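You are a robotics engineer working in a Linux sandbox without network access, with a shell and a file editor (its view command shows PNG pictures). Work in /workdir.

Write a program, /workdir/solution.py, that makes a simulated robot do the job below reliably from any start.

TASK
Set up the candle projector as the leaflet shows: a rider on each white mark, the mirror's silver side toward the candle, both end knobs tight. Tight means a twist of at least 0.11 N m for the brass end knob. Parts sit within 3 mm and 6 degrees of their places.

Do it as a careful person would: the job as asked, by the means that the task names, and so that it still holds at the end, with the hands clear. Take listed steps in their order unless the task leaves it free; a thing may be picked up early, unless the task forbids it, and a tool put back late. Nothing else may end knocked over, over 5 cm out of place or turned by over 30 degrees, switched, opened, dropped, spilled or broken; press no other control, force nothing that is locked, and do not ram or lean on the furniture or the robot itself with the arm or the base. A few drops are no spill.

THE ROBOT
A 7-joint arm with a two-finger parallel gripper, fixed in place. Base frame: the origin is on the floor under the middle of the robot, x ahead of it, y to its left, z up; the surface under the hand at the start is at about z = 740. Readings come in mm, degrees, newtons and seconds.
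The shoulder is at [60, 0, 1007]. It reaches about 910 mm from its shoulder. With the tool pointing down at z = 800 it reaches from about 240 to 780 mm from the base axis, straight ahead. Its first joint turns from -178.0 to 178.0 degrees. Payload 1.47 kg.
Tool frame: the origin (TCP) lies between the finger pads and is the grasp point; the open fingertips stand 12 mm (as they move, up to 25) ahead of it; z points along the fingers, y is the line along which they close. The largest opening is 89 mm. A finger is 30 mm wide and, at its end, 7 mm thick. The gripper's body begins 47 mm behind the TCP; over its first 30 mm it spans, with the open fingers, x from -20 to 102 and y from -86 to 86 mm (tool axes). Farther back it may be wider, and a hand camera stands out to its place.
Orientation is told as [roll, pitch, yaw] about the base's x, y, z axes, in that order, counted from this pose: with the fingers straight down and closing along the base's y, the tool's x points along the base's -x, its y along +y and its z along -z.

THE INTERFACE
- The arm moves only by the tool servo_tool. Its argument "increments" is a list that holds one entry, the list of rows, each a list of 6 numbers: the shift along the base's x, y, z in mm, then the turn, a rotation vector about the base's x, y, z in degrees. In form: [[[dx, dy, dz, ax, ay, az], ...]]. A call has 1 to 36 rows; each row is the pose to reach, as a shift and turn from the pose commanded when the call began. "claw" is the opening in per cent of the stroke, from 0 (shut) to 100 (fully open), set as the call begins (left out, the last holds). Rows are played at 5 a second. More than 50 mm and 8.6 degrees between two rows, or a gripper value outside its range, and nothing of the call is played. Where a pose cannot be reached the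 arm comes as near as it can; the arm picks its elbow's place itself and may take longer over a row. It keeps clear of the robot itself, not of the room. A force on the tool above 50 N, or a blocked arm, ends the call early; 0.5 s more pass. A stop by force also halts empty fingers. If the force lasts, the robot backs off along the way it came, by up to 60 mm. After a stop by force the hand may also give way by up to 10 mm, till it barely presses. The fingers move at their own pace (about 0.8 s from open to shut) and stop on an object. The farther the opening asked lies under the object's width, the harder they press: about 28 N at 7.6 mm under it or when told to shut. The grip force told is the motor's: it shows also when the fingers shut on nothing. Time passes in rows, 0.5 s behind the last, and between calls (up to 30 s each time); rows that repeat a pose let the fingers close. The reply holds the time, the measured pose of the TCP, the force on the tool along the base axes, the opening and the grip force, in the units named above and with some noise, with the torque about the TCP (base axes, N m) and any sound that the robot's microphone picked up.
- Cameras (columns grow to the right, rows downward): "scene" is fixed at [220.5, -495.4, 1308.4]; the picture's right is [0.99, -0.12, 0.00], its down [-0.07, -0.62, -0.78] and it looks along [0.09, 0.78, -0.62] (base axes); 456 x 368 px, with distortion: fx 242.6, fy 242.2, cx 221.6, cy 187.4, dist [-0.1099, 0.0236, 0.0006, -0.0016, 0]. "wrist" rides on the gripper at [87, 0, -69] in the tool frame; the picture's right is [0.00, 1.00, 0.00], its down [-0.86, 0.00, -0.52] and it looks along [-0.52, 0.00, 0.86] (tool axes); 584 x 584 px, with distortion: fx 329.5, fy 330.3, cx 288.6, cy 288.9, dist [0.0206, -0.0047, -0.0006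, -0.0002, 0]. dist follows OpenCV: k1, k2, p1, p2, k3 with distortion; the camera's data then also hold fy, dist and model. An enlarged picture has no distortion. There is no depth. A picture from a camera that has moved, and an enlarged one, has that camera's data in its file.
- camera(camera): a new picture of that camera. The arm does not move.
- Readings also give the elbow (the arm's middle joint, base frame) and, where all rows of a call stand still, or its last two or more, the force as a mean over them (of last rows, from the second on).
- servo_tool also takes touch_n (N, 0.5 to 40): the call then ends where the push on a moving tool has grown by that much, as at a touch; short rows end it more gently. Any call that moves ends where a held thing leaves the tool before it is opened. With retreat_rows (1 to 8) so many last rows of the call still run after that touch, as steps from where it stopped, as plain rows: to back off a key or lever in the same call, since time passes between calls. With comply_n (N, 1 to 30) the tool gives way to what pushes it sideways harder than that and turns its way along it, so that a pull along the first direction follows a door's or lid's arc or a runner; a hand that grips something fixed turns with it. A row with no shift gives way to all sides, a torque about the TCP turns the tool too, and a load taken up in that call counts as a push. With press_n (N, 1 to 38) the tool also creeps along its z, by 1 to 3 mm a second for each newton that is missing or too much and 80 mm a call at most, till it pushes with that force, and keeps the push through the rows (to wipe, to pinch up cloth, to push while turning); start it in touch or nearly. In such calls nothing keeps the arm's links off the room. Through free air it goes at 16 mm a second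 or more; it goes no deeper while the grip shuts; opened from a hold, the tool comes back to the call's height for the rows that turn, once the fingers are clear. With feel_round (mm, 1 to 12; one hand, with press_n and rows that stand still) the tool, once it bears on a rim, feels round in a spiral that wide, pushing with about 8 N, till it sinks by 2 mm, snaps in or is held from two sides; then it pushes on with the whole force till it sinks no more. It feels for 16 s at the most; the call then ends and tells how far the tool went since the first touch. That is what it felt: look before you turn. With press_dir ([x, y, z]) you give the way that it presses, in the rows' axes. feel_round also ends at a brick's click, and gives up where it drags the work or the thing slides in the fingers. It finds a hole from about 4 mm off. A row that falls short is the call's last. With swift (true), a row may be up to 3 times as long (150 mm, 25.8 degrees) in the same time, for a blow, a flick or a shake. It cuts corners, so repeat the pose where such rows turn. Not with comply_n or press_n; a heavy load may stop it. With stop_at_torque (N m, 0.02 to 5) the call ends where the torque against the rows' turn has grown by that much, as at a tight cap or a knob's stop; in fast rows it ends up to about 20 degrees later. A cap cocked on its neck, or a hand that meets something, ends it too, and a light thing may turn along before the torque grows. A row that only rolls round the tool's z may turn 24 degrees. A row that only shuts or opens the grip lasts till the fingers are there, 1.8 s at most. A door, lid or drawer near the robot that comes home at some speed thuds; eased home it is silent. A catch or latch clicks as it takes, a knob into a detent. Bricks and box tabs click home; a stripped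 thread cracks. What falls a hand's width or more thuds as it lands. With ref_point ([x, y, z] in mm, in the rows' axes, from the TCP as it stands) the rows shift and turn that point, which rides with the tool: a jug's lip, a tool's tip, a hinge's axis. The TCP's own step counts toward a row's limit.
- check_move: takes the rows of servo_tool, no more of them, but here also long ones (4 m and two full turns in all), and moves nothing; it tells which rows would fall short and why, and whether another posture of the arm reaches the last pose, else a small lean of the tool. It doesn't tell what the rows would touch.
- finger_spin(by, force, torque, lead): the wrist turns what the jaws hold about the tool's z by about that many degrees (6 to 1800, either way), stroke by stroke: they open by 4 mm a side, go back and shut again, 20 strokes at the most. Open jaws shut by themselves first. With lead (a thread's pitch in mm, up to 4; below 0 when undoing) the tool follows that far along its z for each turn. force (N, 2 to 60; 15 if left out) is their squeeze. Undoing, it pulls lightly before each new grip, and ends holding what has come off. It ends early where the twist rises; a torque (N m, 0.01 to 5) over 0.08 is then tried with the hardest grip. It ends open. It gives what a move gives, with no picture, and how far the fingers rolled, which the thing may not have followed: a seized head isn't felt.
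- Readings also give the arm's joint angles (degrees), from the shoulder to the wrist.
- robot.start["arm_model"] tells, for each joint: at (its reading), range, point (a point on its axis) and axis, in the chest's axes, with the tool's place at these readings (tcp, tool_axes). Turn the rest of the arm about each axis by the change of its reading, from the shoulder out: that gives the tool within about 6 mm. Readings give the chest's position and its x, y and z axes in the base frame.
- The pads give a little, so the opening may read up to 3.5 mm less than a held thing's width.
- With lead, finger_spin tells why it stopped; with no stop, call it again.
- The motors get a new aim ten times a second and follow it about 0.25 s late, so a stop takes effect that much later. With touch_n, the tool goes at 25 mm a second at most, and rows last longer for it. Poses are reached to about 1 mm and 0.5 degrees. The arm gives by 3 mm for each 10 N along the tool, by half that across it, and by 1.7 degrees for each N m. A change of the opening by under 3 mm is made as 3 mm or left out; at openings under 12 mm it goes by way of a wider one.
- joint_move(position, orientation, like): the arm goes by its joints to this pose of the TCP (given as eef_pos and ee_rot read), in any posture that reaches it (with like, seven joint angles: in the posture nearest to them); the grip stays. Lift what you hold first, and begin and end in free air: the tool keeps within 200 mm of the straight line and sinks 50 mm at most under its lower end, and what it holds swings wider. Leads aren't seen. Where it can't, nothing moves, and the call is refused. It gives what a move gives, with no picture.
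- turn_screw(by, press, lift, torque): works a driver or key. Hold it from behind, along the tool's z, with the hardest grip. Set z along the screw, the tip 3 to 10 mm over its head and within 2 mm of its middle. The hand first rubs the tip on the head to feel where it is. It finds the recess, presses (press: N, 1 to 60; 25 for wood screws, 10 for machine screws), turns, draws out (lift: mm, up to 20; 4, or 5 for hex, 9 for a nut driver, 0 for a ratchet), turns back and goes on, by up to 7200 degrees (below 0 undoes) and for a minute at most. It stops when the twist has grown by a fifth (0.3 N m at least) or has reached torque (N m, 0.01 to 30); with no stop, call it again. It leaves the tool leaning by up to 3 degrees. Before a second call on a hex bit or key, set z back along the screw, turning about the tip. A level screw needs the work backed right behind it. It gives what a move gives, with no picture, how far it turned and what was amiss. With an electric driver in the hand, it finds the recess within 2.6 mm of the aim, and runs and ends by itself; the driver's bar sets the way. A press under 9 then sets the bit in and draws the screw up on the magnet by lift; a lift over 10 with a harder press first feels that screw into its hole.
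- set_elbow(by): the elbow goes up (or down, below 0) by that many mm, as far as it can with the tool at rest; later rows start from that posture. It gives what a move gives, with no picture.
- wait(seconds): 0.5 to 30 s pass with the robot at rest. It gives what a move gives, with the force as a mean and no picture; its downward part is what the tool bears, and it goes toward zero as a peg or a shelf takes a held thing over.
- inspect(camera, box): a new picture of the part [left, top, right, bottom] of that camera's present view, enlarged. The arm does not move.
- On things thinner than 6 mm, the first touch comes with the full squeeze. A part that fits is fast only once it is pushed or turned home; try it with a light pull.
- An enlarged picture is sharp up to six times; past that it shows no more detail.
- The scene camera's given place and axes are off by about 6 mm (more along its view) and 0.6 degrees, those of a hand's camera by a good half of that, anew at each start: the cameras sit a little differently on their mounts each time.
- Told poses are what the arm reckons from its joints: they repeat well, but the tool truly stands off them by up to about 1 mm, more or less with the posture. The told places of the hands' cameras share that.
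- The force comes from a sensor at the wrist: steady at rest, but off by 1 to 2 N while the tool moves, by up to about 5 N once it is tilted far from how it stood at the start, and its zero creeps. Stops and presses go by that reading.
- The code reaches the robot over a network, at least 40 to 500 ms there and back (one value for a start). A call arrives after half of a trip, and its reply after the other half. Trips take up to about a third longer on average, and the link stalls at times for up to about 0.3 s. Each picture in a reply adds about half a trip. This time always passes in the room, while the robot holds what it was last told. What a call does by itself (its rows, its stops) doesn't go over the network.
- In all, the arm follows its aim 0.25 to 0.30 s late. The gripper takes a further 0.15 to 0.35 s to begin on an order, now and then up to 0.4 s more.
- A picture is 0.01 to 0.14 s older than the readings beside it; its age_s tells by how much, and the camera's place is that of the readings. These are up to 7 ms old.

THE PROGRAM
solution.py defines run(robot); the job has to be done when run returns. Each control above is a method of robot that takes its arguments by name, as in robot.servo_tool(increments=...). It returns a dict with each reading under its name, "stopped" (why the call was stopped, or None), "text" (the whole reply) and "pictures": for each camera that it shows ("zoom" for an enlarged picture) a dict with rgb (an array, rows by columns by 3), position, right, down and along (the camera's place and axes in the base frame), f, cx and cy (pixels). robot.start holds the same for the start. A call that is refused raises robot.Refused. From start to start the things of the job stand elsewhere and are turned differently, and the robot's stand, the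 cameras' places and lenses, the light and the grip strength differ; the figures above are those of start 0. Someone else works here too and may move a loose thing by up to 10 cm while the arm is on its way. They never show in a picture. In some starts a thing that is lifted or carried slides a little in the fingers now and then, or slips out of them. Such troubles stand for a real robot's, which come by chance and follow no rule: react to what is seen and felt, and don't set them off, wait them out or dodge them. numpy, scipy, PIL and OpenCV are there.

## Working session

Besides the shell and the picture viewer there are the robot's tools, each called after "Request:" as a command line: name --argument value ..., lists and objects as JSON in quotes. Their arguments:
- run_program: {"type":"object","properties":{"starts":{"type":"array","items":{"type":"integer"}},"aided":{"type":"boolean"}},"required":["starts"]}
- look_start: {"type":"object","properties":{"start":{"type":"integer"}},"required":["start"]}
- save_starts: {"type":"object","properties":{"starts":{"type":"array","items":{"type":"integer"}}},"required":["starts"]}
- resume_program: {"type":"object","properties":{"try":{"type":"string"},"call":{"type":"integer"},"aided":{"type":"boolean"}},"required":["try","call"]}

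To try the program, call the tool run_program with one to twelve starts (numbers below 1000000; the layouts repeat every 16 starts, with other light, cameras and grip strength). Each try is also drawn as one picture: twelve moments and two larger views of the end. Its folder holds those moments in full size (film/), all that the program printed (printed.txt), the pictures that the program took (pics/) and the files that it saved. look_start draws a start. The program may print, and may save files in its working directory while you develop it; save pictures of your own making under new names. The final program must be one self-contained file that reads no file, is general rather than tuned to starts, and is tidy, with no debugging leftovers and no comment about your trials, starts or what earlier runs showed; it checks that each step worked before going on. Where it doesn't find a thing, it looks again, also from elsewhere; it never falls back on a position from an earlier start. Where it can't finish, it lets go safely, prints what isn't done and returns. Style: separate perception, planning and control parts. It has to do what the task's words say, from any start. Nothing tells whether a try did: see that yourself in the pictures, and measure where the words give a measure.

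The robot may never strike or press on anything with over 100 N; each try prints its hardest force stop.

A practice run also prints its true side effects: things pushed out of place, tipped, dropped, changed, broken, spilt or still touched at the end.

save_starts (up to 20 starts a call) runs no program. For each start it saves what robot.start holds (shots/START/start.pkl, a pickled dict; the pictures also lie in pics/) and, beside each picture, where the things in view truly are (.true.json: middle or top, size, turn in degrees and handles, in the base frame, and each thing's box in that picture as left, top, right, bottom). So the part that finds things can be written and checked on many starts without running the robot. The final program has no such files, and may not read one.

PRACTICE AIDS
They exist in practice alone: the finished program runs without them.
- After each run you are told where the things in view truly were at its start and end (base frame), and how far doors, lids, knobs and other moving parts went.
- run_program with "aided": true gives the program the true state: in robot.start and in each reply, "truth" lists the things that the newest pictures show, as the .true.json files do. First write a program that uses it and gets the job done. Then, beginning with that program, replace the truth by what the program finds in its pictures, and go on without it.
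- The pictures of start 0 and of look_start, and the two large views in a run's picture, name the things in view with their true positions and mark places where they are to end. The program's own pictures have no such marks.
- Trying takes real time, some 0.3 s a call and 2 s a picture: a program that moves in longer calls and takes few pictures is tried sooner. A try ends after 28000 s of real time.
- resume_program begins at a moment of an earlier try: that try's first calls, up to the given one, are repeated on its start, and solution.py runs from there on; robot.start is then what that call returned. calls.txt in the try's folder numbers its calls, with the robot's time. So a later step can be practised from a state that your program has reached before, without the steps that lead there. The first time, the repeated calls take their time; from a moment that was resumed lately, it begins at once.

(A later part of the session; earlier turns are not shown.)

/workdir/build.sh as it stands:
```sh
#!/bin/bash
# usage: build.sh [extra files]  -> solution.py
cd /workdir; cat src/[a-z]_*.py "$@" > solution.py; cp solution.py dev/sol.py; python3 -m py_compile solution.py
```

```bash
cd /workdir && cat src/d_planning.py src/e_control.py && cat tmp/ex.py && cat dev/common.py dev/t4.py dev/t6.py
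```

```text
# ======================================================================================
# Planning
# ======================================================================================

FINGER_ROOM = 12.0
BACK_OFF = 55.0


def leaning(heading, tilt):
    """Tool axes with the camera on the heading's side and the fingers tilted toward that side."""
    return rot(np.multiply.outer(heading, Z)) @ rot(np.multiply.outer(-np.asarray(tilt), Y)) @ np.diag([1.0, -1, -1])


def backed_off(tool, distance=BACK_OFF):
    return tool @ pose(-distance * Z)


def lowest(body, poses):
    return (poses[..., 2, :3] @ body.corners().T).min(-1) + poses[..., 2, 3]


def raised(body, poses, floor):
    """The poses moved straight up until the body is above the floor."""
    return pose(np.multiply.outer(np.maximum(floor - lowest(body, poses), 0), Z)) @ poses


def through(*stops):
    return np.concatenate([line(a, b) for a, b in zip(stops, stops[1:]) if norm(difference(a, b)) > 0.01] or [stops[-1:]])


@dataclass
class Grasps:
    """Tool poses in a part's frame, the part's width between the fingers, and how poorly each one holds."""
    poses: np.ndarray
    widths: np.ndarray
    costs: np.ndarray

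    def __getitem__(self, which):
        return Grasps(self.poses[which], self.widths[which], self.costs[which])


@cache
def grasps_of(kind):
    found = []
    for grip in kind.grips:
        heading, tilt, side, deep = grid((0, 180), np.arange(-180, 180, 10), steps(12, 4), np.arange(-8, 23, 2)).T
        R, tip = leaning(heading + grip.turn, tilt), tip_depth(grip.width)
        poses = pose((grip.bottom + grip.top) / 2 * Z, R) @ pose(np.outer(side, X) + np.outer(deep - tip, Z))
        face = grid(steps(grip.half_breadth, 2), (0,), np.arange(grip.bottom + 0.5, grip.top)) @ rot(Z * grip.turn).T
        on_pad = (face - poses[:, None, :3, 3]) @ R
        touched = (abs(on_pad[..., 0]) < 13) & (on_pad[..., 2] < tip - 1) & (on_pad[..., 2] > tip - 32)
        weights = touched / np.maximum(touched.sum(1, keepdims=True), 1)
        centre = weights @ face
        spread = np.sqrt(np.sum(weights * norm(face - centre[:, None]) ** 2, axis=1))
        covered = np.max(touched * (tip - on_pad[..., 2]), axis=1)
        costs = (grip.cost + (3 / np.clip(spread, 0.1, 8)) ** 2 + (norm(centre[:, :2]) / 10) ** 2 + (side / 25) ** 2
                 + (5 / np.clip(covered, 0.1, 20)) ** 2 + (np.sum(weights * on_pad[..., 0], axis=1) / 12) ** 2)
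        keep = (spread > 1.6) & (covered > 5)
        keep[keep] = hand_boxes(grip.width + 3).gaps(poses[keep], kind.shape.bulk) > 1
        for turn in np.arange(0, kind.symmetry, 15) if kind.symmetry and not grip.half_breadth else (0,):
            found.append((turned(Z * turn) @ poses[keep], np.full(keep.sum(), grip.width), costs[keep]))
    return Grasps(*map(np.concatenate, zip(*found)))


@dataclass
class Transfer:
    """A way to move a part: the grasp, and the part's pose where it is taken and where it is left."""
    grasp: np.ndarray
    width: float
    source: np.ndarray
    goal: np.ndarray
    cost: float


class Planner:
    SIGHT = unit(np.array([0, -0.25, 1]))
    STEEPEST = 72.0

    def __init__(self, kinematics, scene):
        self.kinematics, self.scene = kinematics, scene

    def vantage(self, joints, point, distance, heading=None, tilt=16.0):
        """A tool pose from which the hand's camera has the point in full view."""
        headings, tilts = grid(np.arange(0, 360, 15) + (heading or 0), tilt + steps(30, 10)).T
        R, mount, hand = leaning(headings, tilts), self.scene.mount, hand_boxes(HAND_STROKE)
        poses = pose(point - R @ (mount[:3, 3] + distance * mount[:3, :3] @ self.SIGHT), R)
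        poses = raised(hand, poses, self.scene.ceiling(poses[:, :3, 3]) + 15)
        postures, cost = self.kinematics.solve(poses)
        cost += 10.0 * (hand.gaps(poses, self.scene.obstacles()) < 10)
        cost += ((tilts - tilt) / 20) ** 2 + abs(postures - joints).max(1) / 300
        if heading is not None:
            cost += (wrapped(headings - heading) / 30) ** 2
        if cost.min() >= 10:
            raise Trouble('there is no place to look from')
        return poses[cost.argmin()]

    def posture(self, tool):
        joints, strain = self.kinematics.solve(tool[None])
        if np.isinf(strain[0]):
            raise Trouble('a pose is out of reach')
        return joints[0]

    def route(self, start, joints, goal, body):
        """Up, across above everything, and down again, turning the way that the joints allow."""
        posture, joints = self.posture(goal), self.kinematics.follow(start[None], joints)[0][0]
        count = int(max(norm(goal[:3, 3] - start[:3, 3]) / 40, abs(posture - joints).max() / 6)) + 2
        share = np.linspace(0, 1, count)[:, None]
        turns = self.kinematics.forward(joints + share * (posture - joints))[0][:, :3, :3]
        ends = [rot_vector(T[:3, :3] @ R.T) for T, R in ((start, turns[0]), (goal, turns[-1]))]
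        turns = rot((1 - share) * ends[0] + share * ends[1]) @ turns
        across = pose((1 - share) * start[:3, 3] + share * goal[:3, 3], turns)
        return through(start, *raised(body, across, self.scene.ceiling(across[:, :3, 3])), goal)

    def leap(self, start, joints, goal, body):
        """Poses above start and goal between which a move by the joints is clear, and the last one's posture."""
        floor, obstacles = self.scene.ceiling([start[:3, 3], goal[:3, 3]]), self.scene.obstacles()
        for extra in (15, 45, 90):
            ends = raised(body, np.array([start, goal]), floor + extra)
            postures, strain = self.kinematics.solve(ends[1:])
            first = joints + np.diff(self.kinematics.follow(np.array([start, ends[0]]), joints)[0], axis=0)
            path = self.kinematics.forward(first + np.linspace(0, 1, 25)[:, None] * (postures - first))[0]
            if np.isfinite(strain[0]) and body.gaps(path, obstacles).min() > 20 and lowest(body, path).min() > floor:
                return ends[0], ends[1], postures[0]
        return None

    def ease(self, part, T, grasps):
        """For each grasp and each variant of the part's pose T, what it costs to have the hand there."""
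        tools = part.kind.variants(T) @ grasps.poses[:, None]
        tilts = angle_between(tools[..., :3, 2], -Z)
        cost = np.where(tilts < self.STEEPEST, (tilts / 40) ** 2, np.inf)
        obstacles = self.scene.obstacles(part).near(T[:3, 3], 330)
        live = np.isfinite(cost)
        if not live.any():
            return cost
        _, first, back = np.unique(tools[live][:, :3, :3].round(3) + 0.0, axis=0, return_index=True, return_inverse=True)
        cost[live] += self.reach(tools[live][first])[back.ravel()]
        for width in set(grasps.widths):
            for distance in (0, 20, 45):
                live = np.isfinite(cost) & (grasps.widths == width)[:, None]
                gaps = hand_boxes(width + FINGER_ROOM).gaps(backed_off(tools[live], distance), obstacles, 6.0)
                cost[live] += np.where(gaps > 1.2, (1 - gaps / 6) ** 2, np.inf)
        return cost

    def reach(self, tools):
        """The strain of standing at each pose, backed off from it, and lifted above it."""
        joints, strain = self.kinematics.solve(tools)
        for other in (shifted(tools, -8 * Z), backed_off(tools), shifted(tools, 90 * Z)):
            live = np.isfinite(strain)
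            if live.any():
                near, good = self.kinematics.follow(other[live], joints[live], rounds=6)
                strain[live] = np.where(good, np.maximum(strain[live], self.kinematics.strain(near)), np.inf)
        return strain

    def transfer(self, part, source, goal, grasps, swing=0, shunned=()):
        """The easiest way to take the part at source and leave it at goal, or None. A round part can be turned
        by swing steps either way at the goal. Tool poses like the shunned ones are not used to take it."""
        variants = part.kind.variants(source), part.kind.variants(goal)
        upright = [angle_between((V @ grasps.poses[:, None])[..., :3, 2], -Z).min(1) < self.STEEPEST for V in variants]
        grasps = grasps[upright[0] & upright[1]]
        taking = self.ease(part, source, grasps)
        for tool in shunned:
            taking += 5 * (norm(difference(variants[0] @ grasps.poses[:, None], tool).reshape(*taking.shape, 6)) < 25)
        possible = np.isfinite(taking.min(1))
        grasps, taking = grasps[possible], taking[possible]
        leaving = self.ease(part, goal, grasps)
        leaving = np.max([np.roll(leaving, k, axis=1) for k in range(-swing, swing + 1)], axis=0)
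        total = grasps.costs + taking.min(1) + leaving.min(1)
        for k in np.argsort(total)[:min(np.isfinite(total).sum(), 40)]:
            ends = variants[0][taking[k].argmin()], variants[1][leaving[k].argmin()]
            if np.isfinite(self.reach(np.array(ends) @ grasps.poses[k])).all():
                return Transfer(grasps.poses[k], grasps.widths[k], *ends, total[k])
        return None


# ======================================================================================
# Control
# ======================================================================================

class Arm:
    """Moves the arm and the fingers, and keeps their last readings."""
    MOST_ROWS = 36

    def __init__(self, robot):
        self.robot = robot
        self.note(robot.start)

    def note(self, reply):
        R = Rotation.from_euler('xyz', reply['ee_rot'], degrees=True).as_matrix()
        self.pose = pose(reply['eef_pos'], R @ TOOL_DOWN)
        self.joints = np.array(reply['joint angles'])
        self.opening = reply['grip_width']
        self.force = np.array(reply.get('mean force', reply['wrist_force']))
        self.torque = np.array(reply['wrist_torque'])
        self.stopped = reply['stopped']
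        self.text = reply['text']

    def rest(self, seconds=0.5):
        self.note(self.robot.wait(seconds=seconds))

    def play(self, poses, opening=None, **options):
        """Runs through the poses; tells whether it got to the last one without being stopped."""
        if opening is not None:
            options['claw'] = float(np.clip(100 * opening / HAND_STROKE, 0, 100))
        origin = self.pose
        for first in range(0, len(poses), self.MOST_ROWS):
            chunk = np.array(poses[first:first + self.MOST_ROWS])
            self.note(self.robot.servo_tool(increments=[difference(origin, chunk).tolist()], **options))
            if self.stopped or 'out of reach' in self.text:
                return False
            origin = chunk[-1]
        return True

    def move(self, target, step=40.0, **options):
        return self.play(line(self.pose, target, step), **options)

    def grip(self, opening):
        self.play([self.pose] * 2, opening)

    def take_posture(self, target, joints):
        angles = Rotation.from_matrix(target[:3, :3] @ TOOL_DOWN).as_euler('xyz', degrees=True)
        self.note(self.robot.joint_move(position=target[:3, 3].tolist(), orientation=angles.tolist(),
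                                        like=np.asarray(joints).tolist()))
import pickle
np.set_printoptions(suppress=True,precision=2,linewidth=170)
class Scene:
    def __init__(s,mount,table): s.mount,s.table=mount,table; s.rail=None
    def ceiling(s,*a): return s.table+110
    def obstacles(s): return Boxes.spanning(((-1500,1500),(-1500,1500),(700,s.table)))
def run(robot):
    a=Arm(robot); K=Kinematics(robot.start)
    sc=Scene(inv(a.pose)@camera_pose(robot.start['pictures']['wrist']),740.); P=Planner(K,sc)
    p=robot.start['pictures']['scene']; rail=spot_rail(View(p,camera_pose(p)),740)
    log=[]
    def look(tag,point,dist,heading=None,tilt=16,first=False,box=None):
        T,q=P.vantage(a.joints,point,dist,heading,tilt)
        if first: a.take_posture(T,q)
        else: ok=a.play(P.route(a.pose,a.joints,T,q,hand_boxes(HAND_STROKE)))
        if abs(a.joints-q).max()>8:
            j=a.joints; t0=a.text.split('\n')[0]; a.note(robot.set_elbow(by=150)); print('   elbow',(j-q).round(0),(a.joints-q).round(0),t0,a.text.split('\n')[0],a.stopped,[l for l in a.text.split('\n') if not l.startswith(('time','eef','ee_rot','wrist_','grip','joint','elbow:','chest','mean'))],file=F)
        a.rest()
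        pic=robot.camera(camera='wrist')['pictures']['wrist'] if box is None else robot.inspect(camera='wrist',box=box)['pictures']['zoom']
        log.append((tag,pic,a.pose,a.opening))
        print(tag,norm(difference(T,a.pose)).round(1),(a.joints-q).round(0),file=F)
        return View(pic,a.pose@sc.mount,a.pose,a.opening)
    F=open('log.txt','w')
    out=bearing(rail[:3,1]*np.sign(rail[:3,1]@(rail[:3,3]-K.shoulder)))
    mid=apply(rail,[0,0,RAIL_TOP])
    v=look('first',mid,330,out,20,True); r2=spot_rail(v,740,rail[:3,3],300)
    rail=r2; views=[v]
    near=apply(rail,[np.clip(apply(inv(rail),K.shoulder)[0],-100,100),0,RAIL_TOP])
    for h,t in ((90,30),(90,0),(90,-20),(-90,-20),(-90,0),(-90,30)):
        views.append(look('cal',near,220,out+h,t))
        sc.mount,rail,sup=calibrate(views,sc.mount,rail,14 if len(views)<6 else 4)
        print(untwist(inv(inv(pose(robot.start['eef_pos'],Arm(robot).pose[:3,:3]))@camera_pose(robot.start['pictures']['wrist']))@sc.mount),untwist(rail),sup,file=F)
    print(untwist(rail),sup)
    V=rot(Z*out); base=pose(rail[:3,3],V)
    look('leaflet',apply(base,[150,0,70]),330,out+180,-15,box=[120,60,464,330])
    for k,vv in enumerate((-90,-270)):
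        for u in (-450,-225,0,225,450)[::1 if k==0 else -1]:
            try: look('survey',apply(base,[vv,u,24]),300)
            except Trouble as e: print('no view',u,vv)
    pickle.dump(dict(log=log,mount=sc.mount,rail=rail),open('data.pkl','wb')); F.close()
import sys,pickle,json,time
sys.path.insert(0,'/workdir/dev')
from sol import *
np.set_printoptions(suppress=True,precision=2,linewidth=170)
STARTS=[16,1,2,3,4,21,6,7,8,9,10,11,12,13,14,15]
def load(s,tags=('first','cal','survey')):
    d=pickle.load(open(f'/workdir/data/{s}.pkl','rb'))
    vs=[]
    for tag,pic,tool,op in d['log']:
        if tag in tags:
            v=View(pic,tool@d['mount'],tool,op); v.tag=tag; vs.append(v)
    return d,vs
def truth(s):
    out=[]
    for c in ('scene','wrist'):
        d=json.load(open(f'/workdir/shots/{s%16}/pics/000_{c}.true.json')); L=d if isinstance(d,list) else d.get('things',d)
        out+=[t for t in L if 'centre' in t and not any(t['name']==o['name'] and t['centre']==o['centre'] for o in out)]
    return out
def draw(v,items,scale=1,blockers=Boxes()):
    im=cv2.resize(v.rgb[...,::-1],None,fx=scale,fy=scale,interpolation=cv2.INTER_CUBIC)
    for sh,T in items:
        for u in v.project(v.contour(sh,T,blockers)[0]): cv2.circle(im,tuple(((u+.5)*scale*16-8).astype(int)),11,(255,0,255),-1,cv2.LINE_AA,4)
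    return im
def save(ims,cols,f='/workdir/tmp/m.png'):
    h=max(i.shape[0] for i in ims);w=max(i.shape[1] for i in ims)
    M=np.zeros(((len(ims)+cols-1)//cols*h,cols*w,3),np.uint8)
    for k,i in enumerate(ims): M[k//cols*h:k//cols*h+i.shape[0],k%cols*w:k%cols*w+i.shape[1]]=i
    cv2.imwrite(f,M)
from common import *
KIN=[(HOLDER,5),(MIRROR,1),(CONDENSER,1),(OBJECTIVE,1),(SLIDE,1),(RIDER,6),(CUP,1),(KNOB,2),(CANDLE,1),(SCREEN,1)]
def setup(s):
    d,vs=load(s); sc=Scene(d['rail'][2,3],d['mount'],np.array([60,0,1007.]),rail=d['rail'])
    sc.mount,sc.rail,_=calibrate(vs,sc.mount,sc.rail,3); sc.white=white_of(vs,sc.rail)
    vs=[v for v in vs if v.tag!='cal']
    for v in vs: v.white=sc.white
    return sc,vs
if __name__=='__main__':
  for s in map(int,sys.argv[1:]):
    sc,vs=setup(s); t=time.time()
    sc.trays=spot_trays(vs,sc); print(s,[(int(sh.boxes.halves[0,0]),untwist(T)[[0,1,5]]) for sh,T in sc.trays],round(time.time()-t,1))
    S=Search(sc,vs); reg=sc.region(); TR=truth(s)
    for kind,n in KIN:
        t=time.time(); S.log=[]; ps=[Part(kind) for _ in range(n)]; sc.parts+=ps
        S.find(ps,kind.rests[:2 if kind in(HOLDER,CANDLE) else 1],reg)
        def err(p):
            e=min(norm(p.middle-t['centre']) for t in TR); return f'{e:.0f}' if e<12 else '?'
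        print(f'   {kind.name:16s} {time.time()-t:4.1f}s',' '.join(f'{l[0]:.2f}' for l in S.log),'|',' '.join('NONE' if p.pose is None else err(p)+('L' if p.pose[2,2]<.9 else '') for p in ps), round(bearing(ps[0].pose[:3,0])) if kind in(MIRROR,CUP) and ps[0].pose is not None else '')
    save([draw(v,[(p.kind.shape,p.pose) for p in sc.parts if p.pose is not None]+sc.trays) for v in vs],4,f'/workdir/tmp/d{s}.png')
    pickle.dump((sc.table,sc.mount,sc.rail,[(TRAYS.index(a),b) for a,b in sc.trays],[(p.kind.name,p.pose) for p in sc.parts]),open(f'/workdir/data/scene{s}.pkl','wb'))
from common import *
def scene(s):
    table,mount,rail,trays,parts=pickle.load(open(f'/workdir/data/scene{s}.pkl','rb')); N={k.name:k for k in KIT}
    K=Kinematics(pickle.load(open(f'/workdir/shots/{s%16}/start.pkl','rb')))
    return Scene(table,mount,K.shoulder,None,rail,[(TRAYS[i],T) for i,T in trays],[Part(N[n],T) for n,T in parts if T is not None]),K
def seats():
    out=[Seat(KNOB,'knob',pose((x,0,34)),9) for x in(-STUD_X,STUD_X)]
    R=[Seat(RIDER,'r',pose((x,0,22)),12) for x in MARKS_X]; H=[Seat(k[0],'h',pose(16*Z),16,r) for k,r in zip(LEAFLET,R)]
    return out+R+H+[Seat(k[1],'i',pose(41*Z),12,h) for k,h in zip(LEAFLET,H)]
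if __name__=='__main__':
  t=time.time(); print([(k.name,len(grasps_of(k).poses)) for k in KIT],time.time()-t)
  for s in map(int,sys.argv[1:]):
    sc,K=scene(s); P=Planner(K,sc); print(s)
    for seat in seats():
        c=[p for p in sc.parts if p.kind is seat.kind and not p.fitted]
        if not c: c=[Part(seat.kind,sc.goal(seat))]; sc.parts+=c
        p=min(c,key=lambda p:p.pose[2,2]*1000+norm(p.middle-sc.goal(seat)[:3,3])); t=time.time()
        tr=P.transfer(p,p.pose,sc.goal(seat),grasps_of(p.kind),3 if p.kind is KNOB else 0)
        if tr is None: print('   ',p.kind.name,'NONE',p.middle,round(p.pose[2,2],1))
        else:
            A,B=tr.source@tr.grasp,tr.goal@tr.grasp
            tip=apply(tr.grasp,tip_depth(tr.width)*Z)
            print(f'    {p.kind.name:16s} {time.time()-t:4.1f}s cost {tr.cost:.1f} w {tr.width:.0f} tilt {angle_between(A[:3,2],-Z):.0f} {angle_between(B[:3,2],-Z):.0f} tip',tip.round(0),P.posture(A).round(0)[3:],P.posture(B).round(0)[3:])
        p.pose,p.fitted,seat.part=sc.goal(seat),True,p
```

View /workdir/start0/pics/000_scene.png

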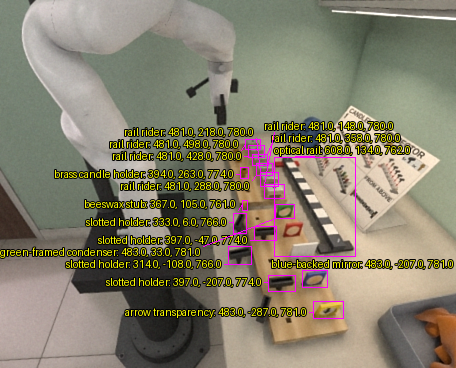

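```bash
cd /workdir && ./build.sh && ls tmp data runs && ls runs/014* | head -30 && python3 -c "
import cv2
im=cv2.imread('tmp/d16.png'); print(im.shape); cv2.imwrite('tmp/m.png',cv2.resize(im,None,fx=.7,fy=.7,interpolation=cv2.INTER_AREA))"
```

```text
data:
1.pkl
10.pkl
11.pkl
12.pkl
13.pkl
14.pkl
15.pkl
16.pkl
2.pkl
21.pkl
3.pkl
4.pkl
6.pkl
7.pkl
8.pkl
9.pkl
scene1.pkl
scene10.pkl
scene11.pkl
scene12.pkl
scene13.pkl
scene14.pkl
scene15.pkl
scene16.pkl
scene2.pkl
scene21.pkl
scene3.pkl
scene4.pkl
scene6.pkl
scene7.pkl
scene8.pkl
scene9.pkl

runs:
002_start1
003_start0
004_start0
005_start0
006_start0
007_start0
008_start0
009_start0
010_start0
011_start0
012_start0
012_start5
013_start1
013_start10
013_start11
013_start12
013_start13
013_start2
013_start3
013_start4
013_start6
013_start7
013_start8
013_start9
014_start14
014_start15
014_start16
014_start21

tmp:
d1.png
d10.png
d11.png
d12.png
d13.png
d14.png
d15.png
d16.png
d2.png
d21.png
d3.png
d4.png
d6.png
d7.png
d8.png
d9.png
ex.py
l.png
m.png
m1.png
m2.png
m3.png
m4.png
s00_scene.png
s00_wrist.png
s01_scene.png
s01_wrist.png
s02_scene.png
s02_wrist.png
s03_scene.png
s03_wrist.png
s04_scene.png
s04_wrist.png
s05_scene.png
s05_wrist.png
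s06_scene.png
s06_wrist.png
s07_scene.png
s07_wrist.png
s08_scene.png
s08_wrist.png
s09_scene.png
s09_wrist.png
s10_scene.png
s10_wrist.png
s11_scene.png
s11_wrist.png
s12_scene.png
s12_wrist.png
s13_scene.png
s13_wrist.png
s14_scene.png
s14_wrist.png
s15_scene.png
s15_wrist.png
runs/014_start14:
calls.txt
data.pkl
film
film.png
log.txt
pics
printed.txt
solution.py

runs/014_start15:
calls.txt
data.pkl
film
film.png
log.txt
pics
printed.txt
solution.py

runs/014_start16:
calls.txt
data.pkl
film
film.png
log.txt
pics
printed.txt
solution.py

(1752, 2336, 3)
```

View /workdir/tmp/m.png

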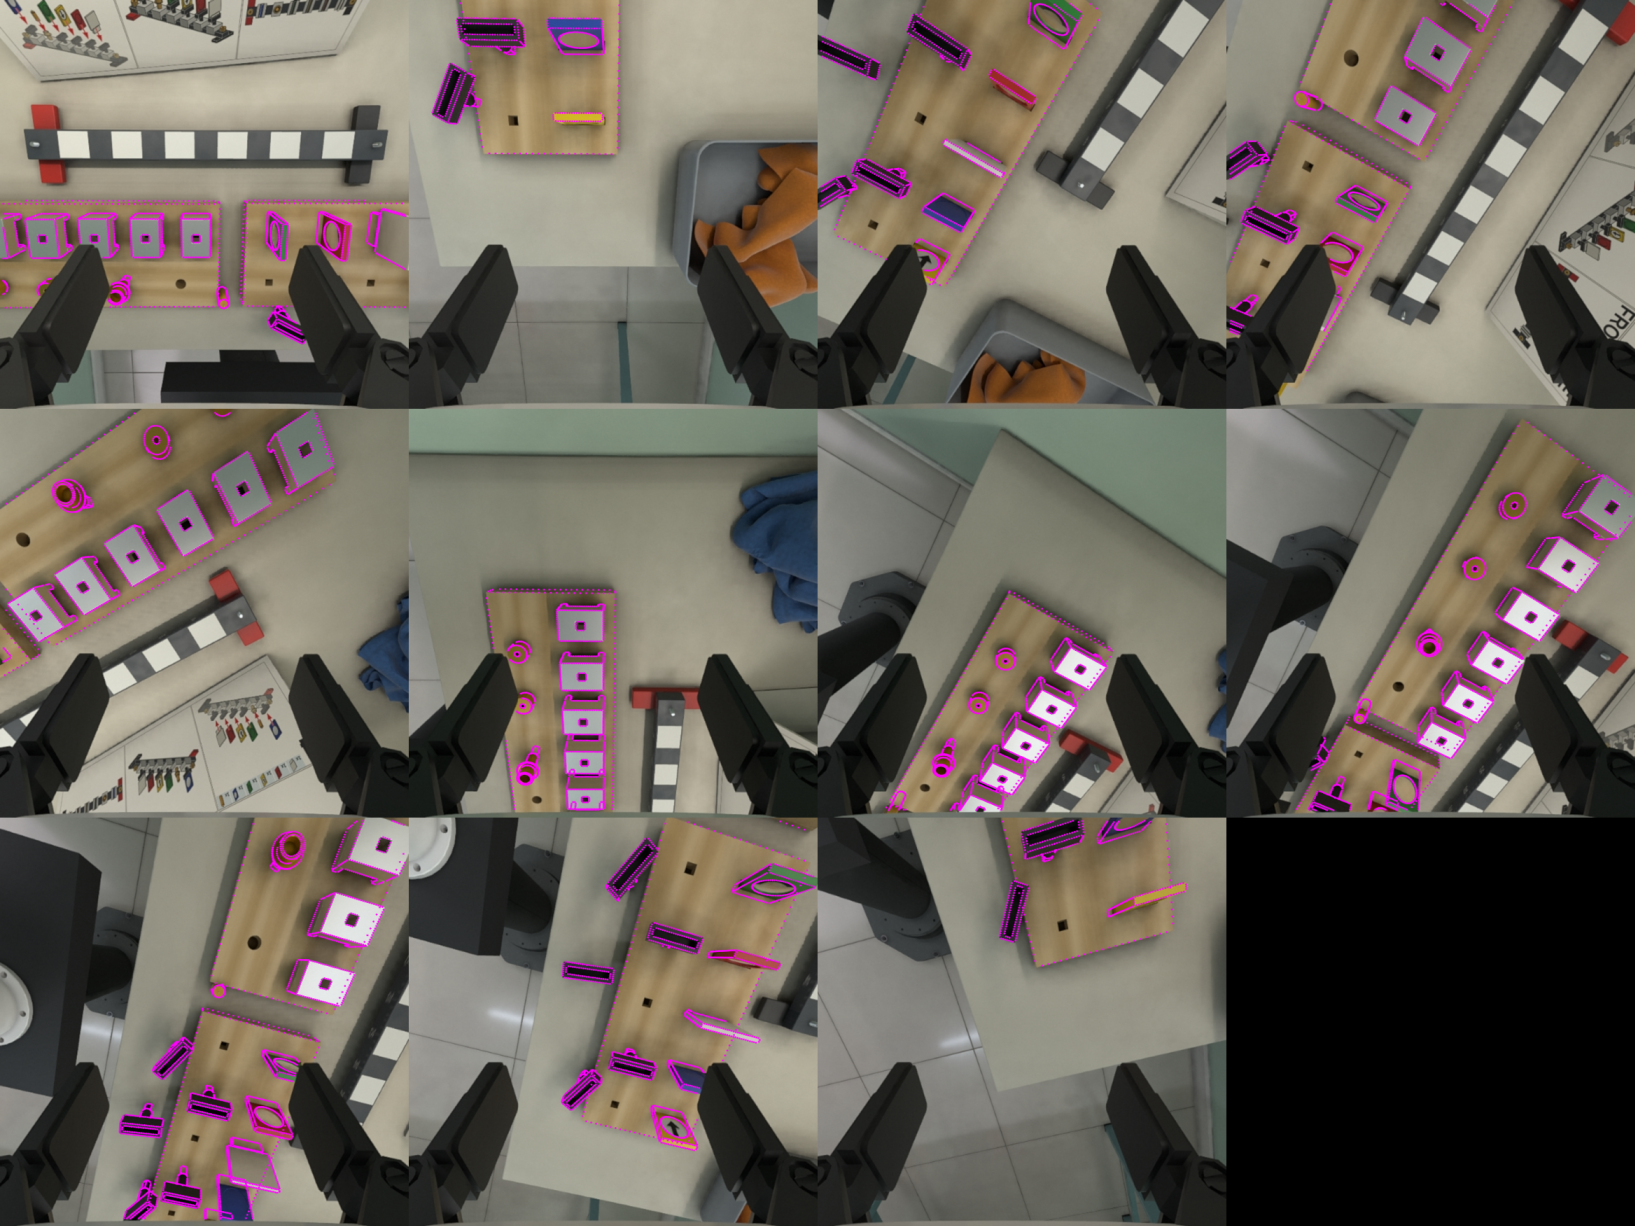

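```bash
cd /workdir && head -30 runs/014_start16/calls.txt | cut -c1-200; ls runs/014_start16/pics | head -8; ls runs/014_start16/pics | wc -l; for r in 007 008 009 010; do echo == $r; tail -n 25 runs/${r}_start0/printed.txt | cut -c1-220; done
```

```text
1 5.8 s joint_move
2 7.0 s wait
3 7.1 s camera
4 13.3 s servo_tool
5 14.4 s wait
6 14.6 s camera
7 16.9 s servo_tool
8 17.8 s set_elbow
9 18.9 s wait
10 19.1 s camera
11 21.2 s servo_tool
12 22.2 s set_elbow
13 23.3 s wait
14 23.4 s camera
15 31.6 s servo_tool
16 34.7 s servo_tool
17 36.0 s set_elbow
18 37.2 s wait
19 37.3 s camera
20 39.3 s servo_tool
21 40.3 s set_elbow
22 41.4 s wait
23 41.5 s camera
24 43.9 s servo_tool
25 44.8 s set_elbow
26 46.0 s wait
27 46.1 s camera
28 54.3 s servo_tool
29 56.8 s servo_tool
30 57.7 s set_elbow
000_scene.json
000_scene.png
000_wrist.json
000_wrist.png
004_wrist.json
004_wrist.png
008_wrist.json
008_wrist.png
40
== 007
eef_pos: [596.2, 359.0, 948.7]
ee_rot: [0.5, -0.4, -16.7]
wrist_force: [0.1, 0.0, -0.3]
wrist_torque: [0.0, 0.01, 0.0]
grip_width: 88.7
gripper_force: 0.0
joint angles: [175.5, -66.2, -93.4, 64.9, -67.3, 96.5, -102.2]
elbow: [333.0, 31.0, 1121.9]
out of reach, approached as far as the arm can: row 1 (row 1: joint 1 at its end (1 is at the shoulder); short by 10.0 mm and 6.0 degrees)
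joints allow a turn about the tool's z of: [270.0, -70.0]
chest position: [0.1, 0.1, 1007.2]
chest axes: [[1.0, 0.0, 0.0], [0.0, 1.0, 0.0], [0.0, 0.0, 1.0]]
STOP time: 87.9
eef_pos: [597.2, 357.1, 948.8]
ee_rot: [0.4, -0.2, -37.6]
wrist_force: [0.1, 0.1, -0.6]
wrist_torque: [-0.02, 0.01, 0.0]
grip_width: 88.7
gripper_force: 0.1
joint angles: [175.4, -69.6, -88.1, 64.4, -72.4, 99.9, -80.7]
elbow: [336.9, 29.9, 1111.1]
out of reach, approached as far as the arm can: row 4 (row 4: joint 1 at its end (1 is at the shoulder); short by 2.0 mm and 7.0 degrees)
joints allow a turn about the tool's z of: [250.0, -90.0]
chest position: [0.1, 0.1, 1007.2]
chest axes: [[1.0, 0.0, 0.0], [0.0, 1.0, 0.0], [0.0, 0.0, 1.0]]
== 008
100 88.7
70 62.0
40 36.0
15 12.7
0 0.0
760 every row is in reach
770 every row is in reach
780 every row is in reach
790 would fall short: row 1 (row 1: the arm is stretched; short by 6.0 mm and 0.0 degrees; no clear posture reaches the last pose from here; it does with the tool turned by [0.0, -15.0, 0.0] degrees about the base axes)
800 would fall short: row 1 (row 1: the arm is stretched; short by 17.0 mm and 0.0 degrees; no clear posture reaches the last pose from here; it does with the tool turned by [0.0, -15.0, 0.0] degrees about the base axes)
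== 009
over 13.2 [575.6, -220.0, 780.0] [0.0, 0.1, -90.0] F [0.1, 0.1, 0.1] T [-0.01, 0.02, 0.0] w 88.7 0.0 []
touch 16.3 [575.5, -220.1, 775.4] [-0.1, 0.1, -90.0] F [0.1, 0.1, 0.5] T [-0.02, 0.01, 0.0] w 88.7 0.0 ["stopped in row 4: the force on the tool changed by as much as was asked; the commanded pose now lies on the row's l
  rest 17.8 [575.5, -220.1, 775.5] [0.0, 0.1, -90.0] F [0.0, 0.0, 0.4] T [-0.01, -0.01, 0.0] w 88.7 0.0 ['mean force: [0.03, 0.07, 0.37]']
touch 29.7 [574.8, -220.3, 759.0] [0.0, -0.4, -90.0] F [0.1, -0.1, 0.6] T [0.04, -0.02, 0.0] w 70.1 0.5 ["stopped in row 11: the force on the tool changed by as much as was asked; the commanded pose now lies on the row's
  rest 31.2 [574.8, -220.3, 759.0] [0.0, -0.4, -90.0] F [0.0, -0.1, 0.4] T [0.03, -0.01, 0.0] w 70.1 0.0 ['mean force: [0.08, -0.13, 0.43]']
touch 42.8 [575.4, -219.9, 761.8] [0.0, 0.1, -90.0] F [0.1, 0.0, 0.3] T [-0.01, 0.0, 0.0] w 54.9 0.1 ["stopped in row 10: the force on the tool changed by as much as was asked; the commanded pose now lies on the row's li
  rest 44.4 [575.4, -219.9, 761.8] [0.0, 0.1, -90.0] F [0.0, -0.2, 0.3] T [0.0, 0.0, 0.01] w 54.9 0.0 ['mean force: [0.05, -0.11, 0.36]']
touch 56.0 [574.6, -219.6, 763.9] [0.1, 0.1, -90.0] F [-0.5, -0.3, 0.8] T [0.05, 0.0, -0.01] w 40.0 0.1 ["stopped in row 8: the force on the tool changed by as much as was asked; the commanded pose now lies on the row's 
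  rest 57.6 [574.7, -219.6, 764.0] [0.1, 0.1, -90.0] F [-0.1, -0.2, 0.3] T [0.05, 0.01, 0.0] w 40.0 0.2 ['mean force: [-0.2, -0.19, 0.32]']
touch 68.9 [575.3, -218.6, 765.0] [-0.4, 0.2, -90.0] F [-0.2, 0.3, 0.4] T [-0.04, 0.02, 0.0] w 26.0 0.0 ["stopped in row 8: the force on the tool changed by as much as was asked; the commanded pose now lies on the row's 
  rest 70.4 [575.0, -219.4, 765.1] [-0.4, 0.2, -90.0] F [0.0, 0.1, 0.0] T [-0.02, 0.0, 0.0] w 26.0 0.1 ['mean force: [-0.01, 0.15, 0.11]']
touch 81.8 [575.1, -220.2, 765.0] [0.1, -0.3, -90.0] F [-0.4, -0.1, 0.4] T [0.04, 0.01, 0.01] w 8.1 0.5 ["stopped in row 8: the force on the tool changed by as much as was asked; the commanded pose now lies on the row's 
  rest 83.4 [575.2, -220.2, 765.0] [0.2, -0.4, -90.0] F [-0.1, 0.0, -0.1] T [0.01, 0.0, 0.0] w 8.1 0.1 ['mean force: [-0.09, -0.06, 0.04]']
over 106.2 [393.6, 373.3, 794.4] [0.0, 0.2, -90.0] F [0.2, 0.1, -0.3] T [-0.01, 0.02, 0.0] w 40.0 0.0 []
grip 108.6 [393.6, 373.3, 794.4] [0.0, 0.2, -90.0] F [0.0, 0.1, -0.2] T [-0.01, 0.02, 0.0] w 26.0 27.9 ['mean force: [0.09, 0.05, -0.28]']
lift 109.6 [393.4, 373.2, 833.8] [0.0, 0.1, -90.0] F [0.0, 0.0, -1.3] T [0.0, 0.0, 0.0] w 26.0 27.6 []
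over 122.2 [608.0, -95.5, 821.2] [0.1, -0.2, -90.0] F [0.1, 0.1, -0.7] T [-0.01, 0.02, 0.0] w 26.0 28.3 []
down 125.2 [607.9, -94.9, 812.9] [0.0, -0.2, -90.0] F [0.0, 0.2, -0.9] T [-0.01, 0.03, 0.01] w 26.0 27.6 ["stopped in row 11: the force on the tool changed by as much as was asked; the commanded pose now lies on the row'
  rest 126.8 [608.1, -94.9, 813.2] [0.0, -0.2, -90.0] F [-0.2, 0.3, -1.1] T [0.0, 0.02, 0.0] w 26.0 27.8 ['mean force: [-0.03, 0.23, -1.1]']
spin 168.9 [607.2, -95.0, 812.3] [0.3, -0.4, 89.9] F [-0.1, 0.0, 0.0] T [0.0, -0.01, 0.0] w 39.1 0.0 ['mean force: [-0.07, 0.14, -0.02]', 'fingers rolled: 720.0', 'strokes: 5']
spin 220.3 [607.3, -96.1, 809.9] [0.9, -0.4, 89.4] F [0.2, -0.3, 0.0] T [0.04, 0.04, 0.0] w 38.8 0.1 ['mean force: [0.02, -0.12, 0.0]', 'fingers rolled: 720.0', 'strokes: 6']
spin 272.1 [607.4, -95.5, 808.1] [1.4, -0.8, 89.3] F [0.0, 0.0, 0.1] T [-0.01, 0.0, -0.01] w 39.7 0.0 ['mean force: [-0.08, 0.07, 0.08]', 'fingers rolled: 720.0', 'strokes: 6']
spin 307.6 [607.5, -95.9, 807.4] [0.2, -2.1, 150.8] F [0.1, 0.1, -0.1] T [-0.02, 0.02, 0.0] w 38.4 0.0 ['mean force: [0.13, 0.11, 0.05]', 'fingers rolled: 293.0', 'strokes: 5', 'stopped: the twist at the wrist rose to th
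spin 319.8 [607.7, -96.2, 807.4] [0.1, -2.0, 148.5] F [0.3, 0.3, 0.0] T [-0.05, 0.04, -0.01] w 38.4 0.1 ['mean force: [0.26, 0.26, 0.01]', 'fingers rolled: 1.0', 'strokes: 2', 'stopped: the twist at the wrist rose to the
spin 332.4 [607.8, -96.4, 807.4] [0.1, -2.0, 146.2] F [0.1, 0.3, 0.2] T [-0.04, 0.02, -0.01] w 38.4 0.1 ['mean force: [0.06, 0.27, 0.2]', 'fingers rolled: 1.0', 'strokes: 2', 'stopped: the twist at the wrist rose to the 
== 010
s 300.6 [606.4, -96.5, 806.9] [-0.2, 0.1, -48.0] F [-2.5, -3.2, 0.1] T [0.06, -0.01, 0.0] w 25.1 27.7 ['out of reach, approached as far as the arm can: row 1 (row 1: joint 7 at its end (1 is at the shoulder); short by 0.
s 301.4 [606.4, -96.5, 806.9] [-0.2, 0.1, -48.0] F [-2.6, -3.1, 0.3] T [0.03, -0.02, 0.0] w 25.1 28.1 ['out of reach, approached as far as the arm can: row 1 (row 1: joint 7 at its end (1 is at the shoulder); short by 0.
s 302.2 [606.4, -96.5, 806.9] [-0.2, 0.1, -48.0] F [-2.7, -3.1, 0.2] T [0.04, -0.04, 0.0] w 25.1 27.9 ['out of reach, approached as far as the arm can: row 1 (row 1: joint 7 at its end (1 is at the shoulder); short by 0.
s 302.9 [606.4, -96.5, 806.9] [-0.2, 0.1, -48.0] F [-2.7, -3.0, 0.3] T [0.03, -0.03, -0.01] w 25.1 28.1 ['out of reach, approached as far as the arm can: row 1 (row 1: joint 7 at its end (1 is at the shoulder); short by 
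s 303.7 [606.4, -96.5, 806.9] [-0.2, 0.1, -48.0] F [-2.8, -2.9, 0.3] T [0.02, -0.04, 0.0] w 25.1 28.1 ['out of reach, approached as far as the arm can: row 1 (row 1: joint 7 at its end (1 is at the shoulder); short by 0.
s 304.6 [606.4, -96.5, 806.9] [-0.2, 0.1, -48.0] F [-2.7, -3.0, 0.3] T [0.03, -0.03, 0.0] w 25.1 27.9 ['out of reach, approached as far as the arm can: row 1 (row 1: joint 7 at its end (1 is at the shoulder); short by 0.
s 305.3 [606.4, -96.5, 806.9] [-0.2, 0.1, -48.0] F [-2.8, -3.0, 0.2] T [0.02, -0.05, 0.0] w 25.1 28.1 ['out of reach, approached as far as the arm can: row 1 (row 1: joint 7 at its end (1 is at the shoulder); short by 0.
s 306.1 [606.4, -96.5, 806.9] [-0.2, 0.1, -48.0] F [-2.6, -3.0, 0.2] T [0.03, -0.03, 0.0] w 25.1 27.6 ['out of reach, approached as far as the arm can: row 1 (row 1: joint 7 at its end (1 is at the shoulder); short by 0.
[{'name': 'optical rail', 'centre': [607.0, 133.0, 762.0], 'size': [490.0, 110.0, 45.0], 'yaw': -90.0, 'tilt': 0, 'foot_top_z': [740.0, 785.0]}] 16
s 307.0 [606.4, -96.5, 806.9] [-0.2, 0.1, -48.0] F [-2.6, -3.0, 0.2] T [0.02, -0.03, -0.01] w 25.1 27.8 ['out of reach, approached as far as the arm can: row 1 (row 1: joint 7 at its end (1 is at the shoulder); short by 
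s 307.8 [606.4, -96.5, 806.9] [-0.2, 0.1, -48.0] F [-2.6, -3.0, 0.4] T [0.02, -0.03, -0.01] w 25.1 27.4 ['out of reach, approached as far as the arm can: row 1 (row 1: joint 7 at its end (1 is at the shoulder); short by 
s 308.6 [606.4, -96.5, 806.9] [-0.2, 0.1, -48.0] F [-2.6, -2.9, 0.3] T [0.01, -0.03, -0.01] w 25.1 27.9 ['out of reach, approached as far as the arm can: row 1 (row 1: joint 7 at its end (1 is at the shoulder); short by 
s 309.4 [606.4, -96.5, 806.9] [-0.2, 0.1, -48.0] F [-2.5, -3.1, 0.3] T [0.04, -0.01, 0.0] w 25.1 27.7 ['out of reach, approached as far as the arm can: row 1 (row 1: joint 7 at its end (1 is at the shoulder); short by 0.
s 310.2 [606.4, -96.5, 806.9] [-0.2, 0.1, -48.0] F [-2.5, -3.0, 0.4] T [0.02, -0.01, 0.0] w 25.1 28.5 ['out of reach, approached as far as the arm can: row 1 (row 1: joint 7 at its end (1 is at the shoulder); short by 0.
s 311.0 [606.4, -96.5, 806.9] [-0.2, 0.1, -48.0] F [-2.6, -3.0, 0.3] T [0.02, -0.03, -0.01] w 25.1 27.7 ['out of reach, approached as far as the arm can: row 1 (row 1: joint 7 at its end (1 is at the shoulder); short by 
s 311.8 [606.4, -96.5, 806.9] [-0.2, 0.1, -48.0] F [-2.4, -3.0, 0.3] T [0.02, 0.0, 0.0] w 25.1 27.0 ['out of reach, approached as far as the arm can: row 1 (row 1: joint 7 at its end (1 is at the shoulder); short by 0.0 
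s 312.5 [606.4, -96.5, 806.9] [-0.2, 0.1, -48.0] F [-2.5, -3.1, 0.3] T [0.03, -0.02, 0.0] w 25.1 28.0 ['out of reach, approached as far as the arm can: row 1 (row 1: joint 7 at its end (1 is at the shoulder); short by 0.
[{'name': 'optical rail', 'centre': [607.0, 133.0, 762.0], 'size': [490.0, 110.0, 45.0], 'yaw': -90.0, 'tilt': 0, 'foot_top_z': [740.0, 785.0]}] 16
s 313.4 [606.4, -96.5, 806.9] [-0.2, 0.1, -48.0] F [-2.6, -3.1, 0.3] T [0.03, -0.04, 0.0] w 25.1 27.7 ['out of reach, approached as far as the arm can: row 1 (row 1: joint 7 at its end (1 is at the shoulder); short by 0.
s 314.2 [606.4, -96.5, 806.9] [-0.2, 0.1, -48.0] F [-2.6, -3.1, 0.3] T [0.03, -0.03, 0.0] w 25.1 28.4 ['out of reach, approached as far as the arm can: row 1 (row 1: joint 7 at its end (1 is at the shoulder); short by 0.
s 315.0 [606.4, -96.5, 806.9] [-0.2, 0.1, -48.0] F [-2.5, -3.1, 0.4] T [0.03, -0.02, 0.0] w 25.1 28.0 ['out of reach, approached as far as the arm can: row 1 (row 1: joint 7 at its end (1 is at the shoulder); short by 0.
s 315.8 [606.4, -96.5, 806.9] [-0.2, 0.1, -48.0] F [-2.5, -3.1, 0.5] T [0.03, -0.02, 0.0] w 25.1 28.0 ['out of reach, approached as far as the arm can: row 1 (row 1: joint 7 at its end (1 is at the shoulder); short by 0.
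s 316.6 [606.4, -96.5, 806.9] [-0.2, 0.1, -48.0] F [-2.3, -3.1, 0.3] T [0.03, 0.0, 0.0] w 25.1 28.2 ['out of reach, approached as far as the arm can: row 1 (row 1: joint 7 at its end (1 is at the shoulder); short by 0.0 
s 317.4 [606.4, -96.5, 806.9] [-0.2, 0.1, -48.0] F [-2.4, -3.1, 0.4] T [0.04, -0.02, 0.0] w 25.1 27.4 ['out of reach, approached as far as the arm can: row 1 (row 1: joint 7 at its end (1 is at the shoulder); short by 0.
s 318.1 [606.4, -96.5, 806.9] [-0.2, 0.1, -48.0] F [-2.4, -3.0, 0.3] T [0.01, 0.0, 0.0] w 25.1 27.8 ['out of reach, approached as far as the arm can: row 1 (row 1: joint 7 at its end (1 is at the shoulder); short by 0.0 
```

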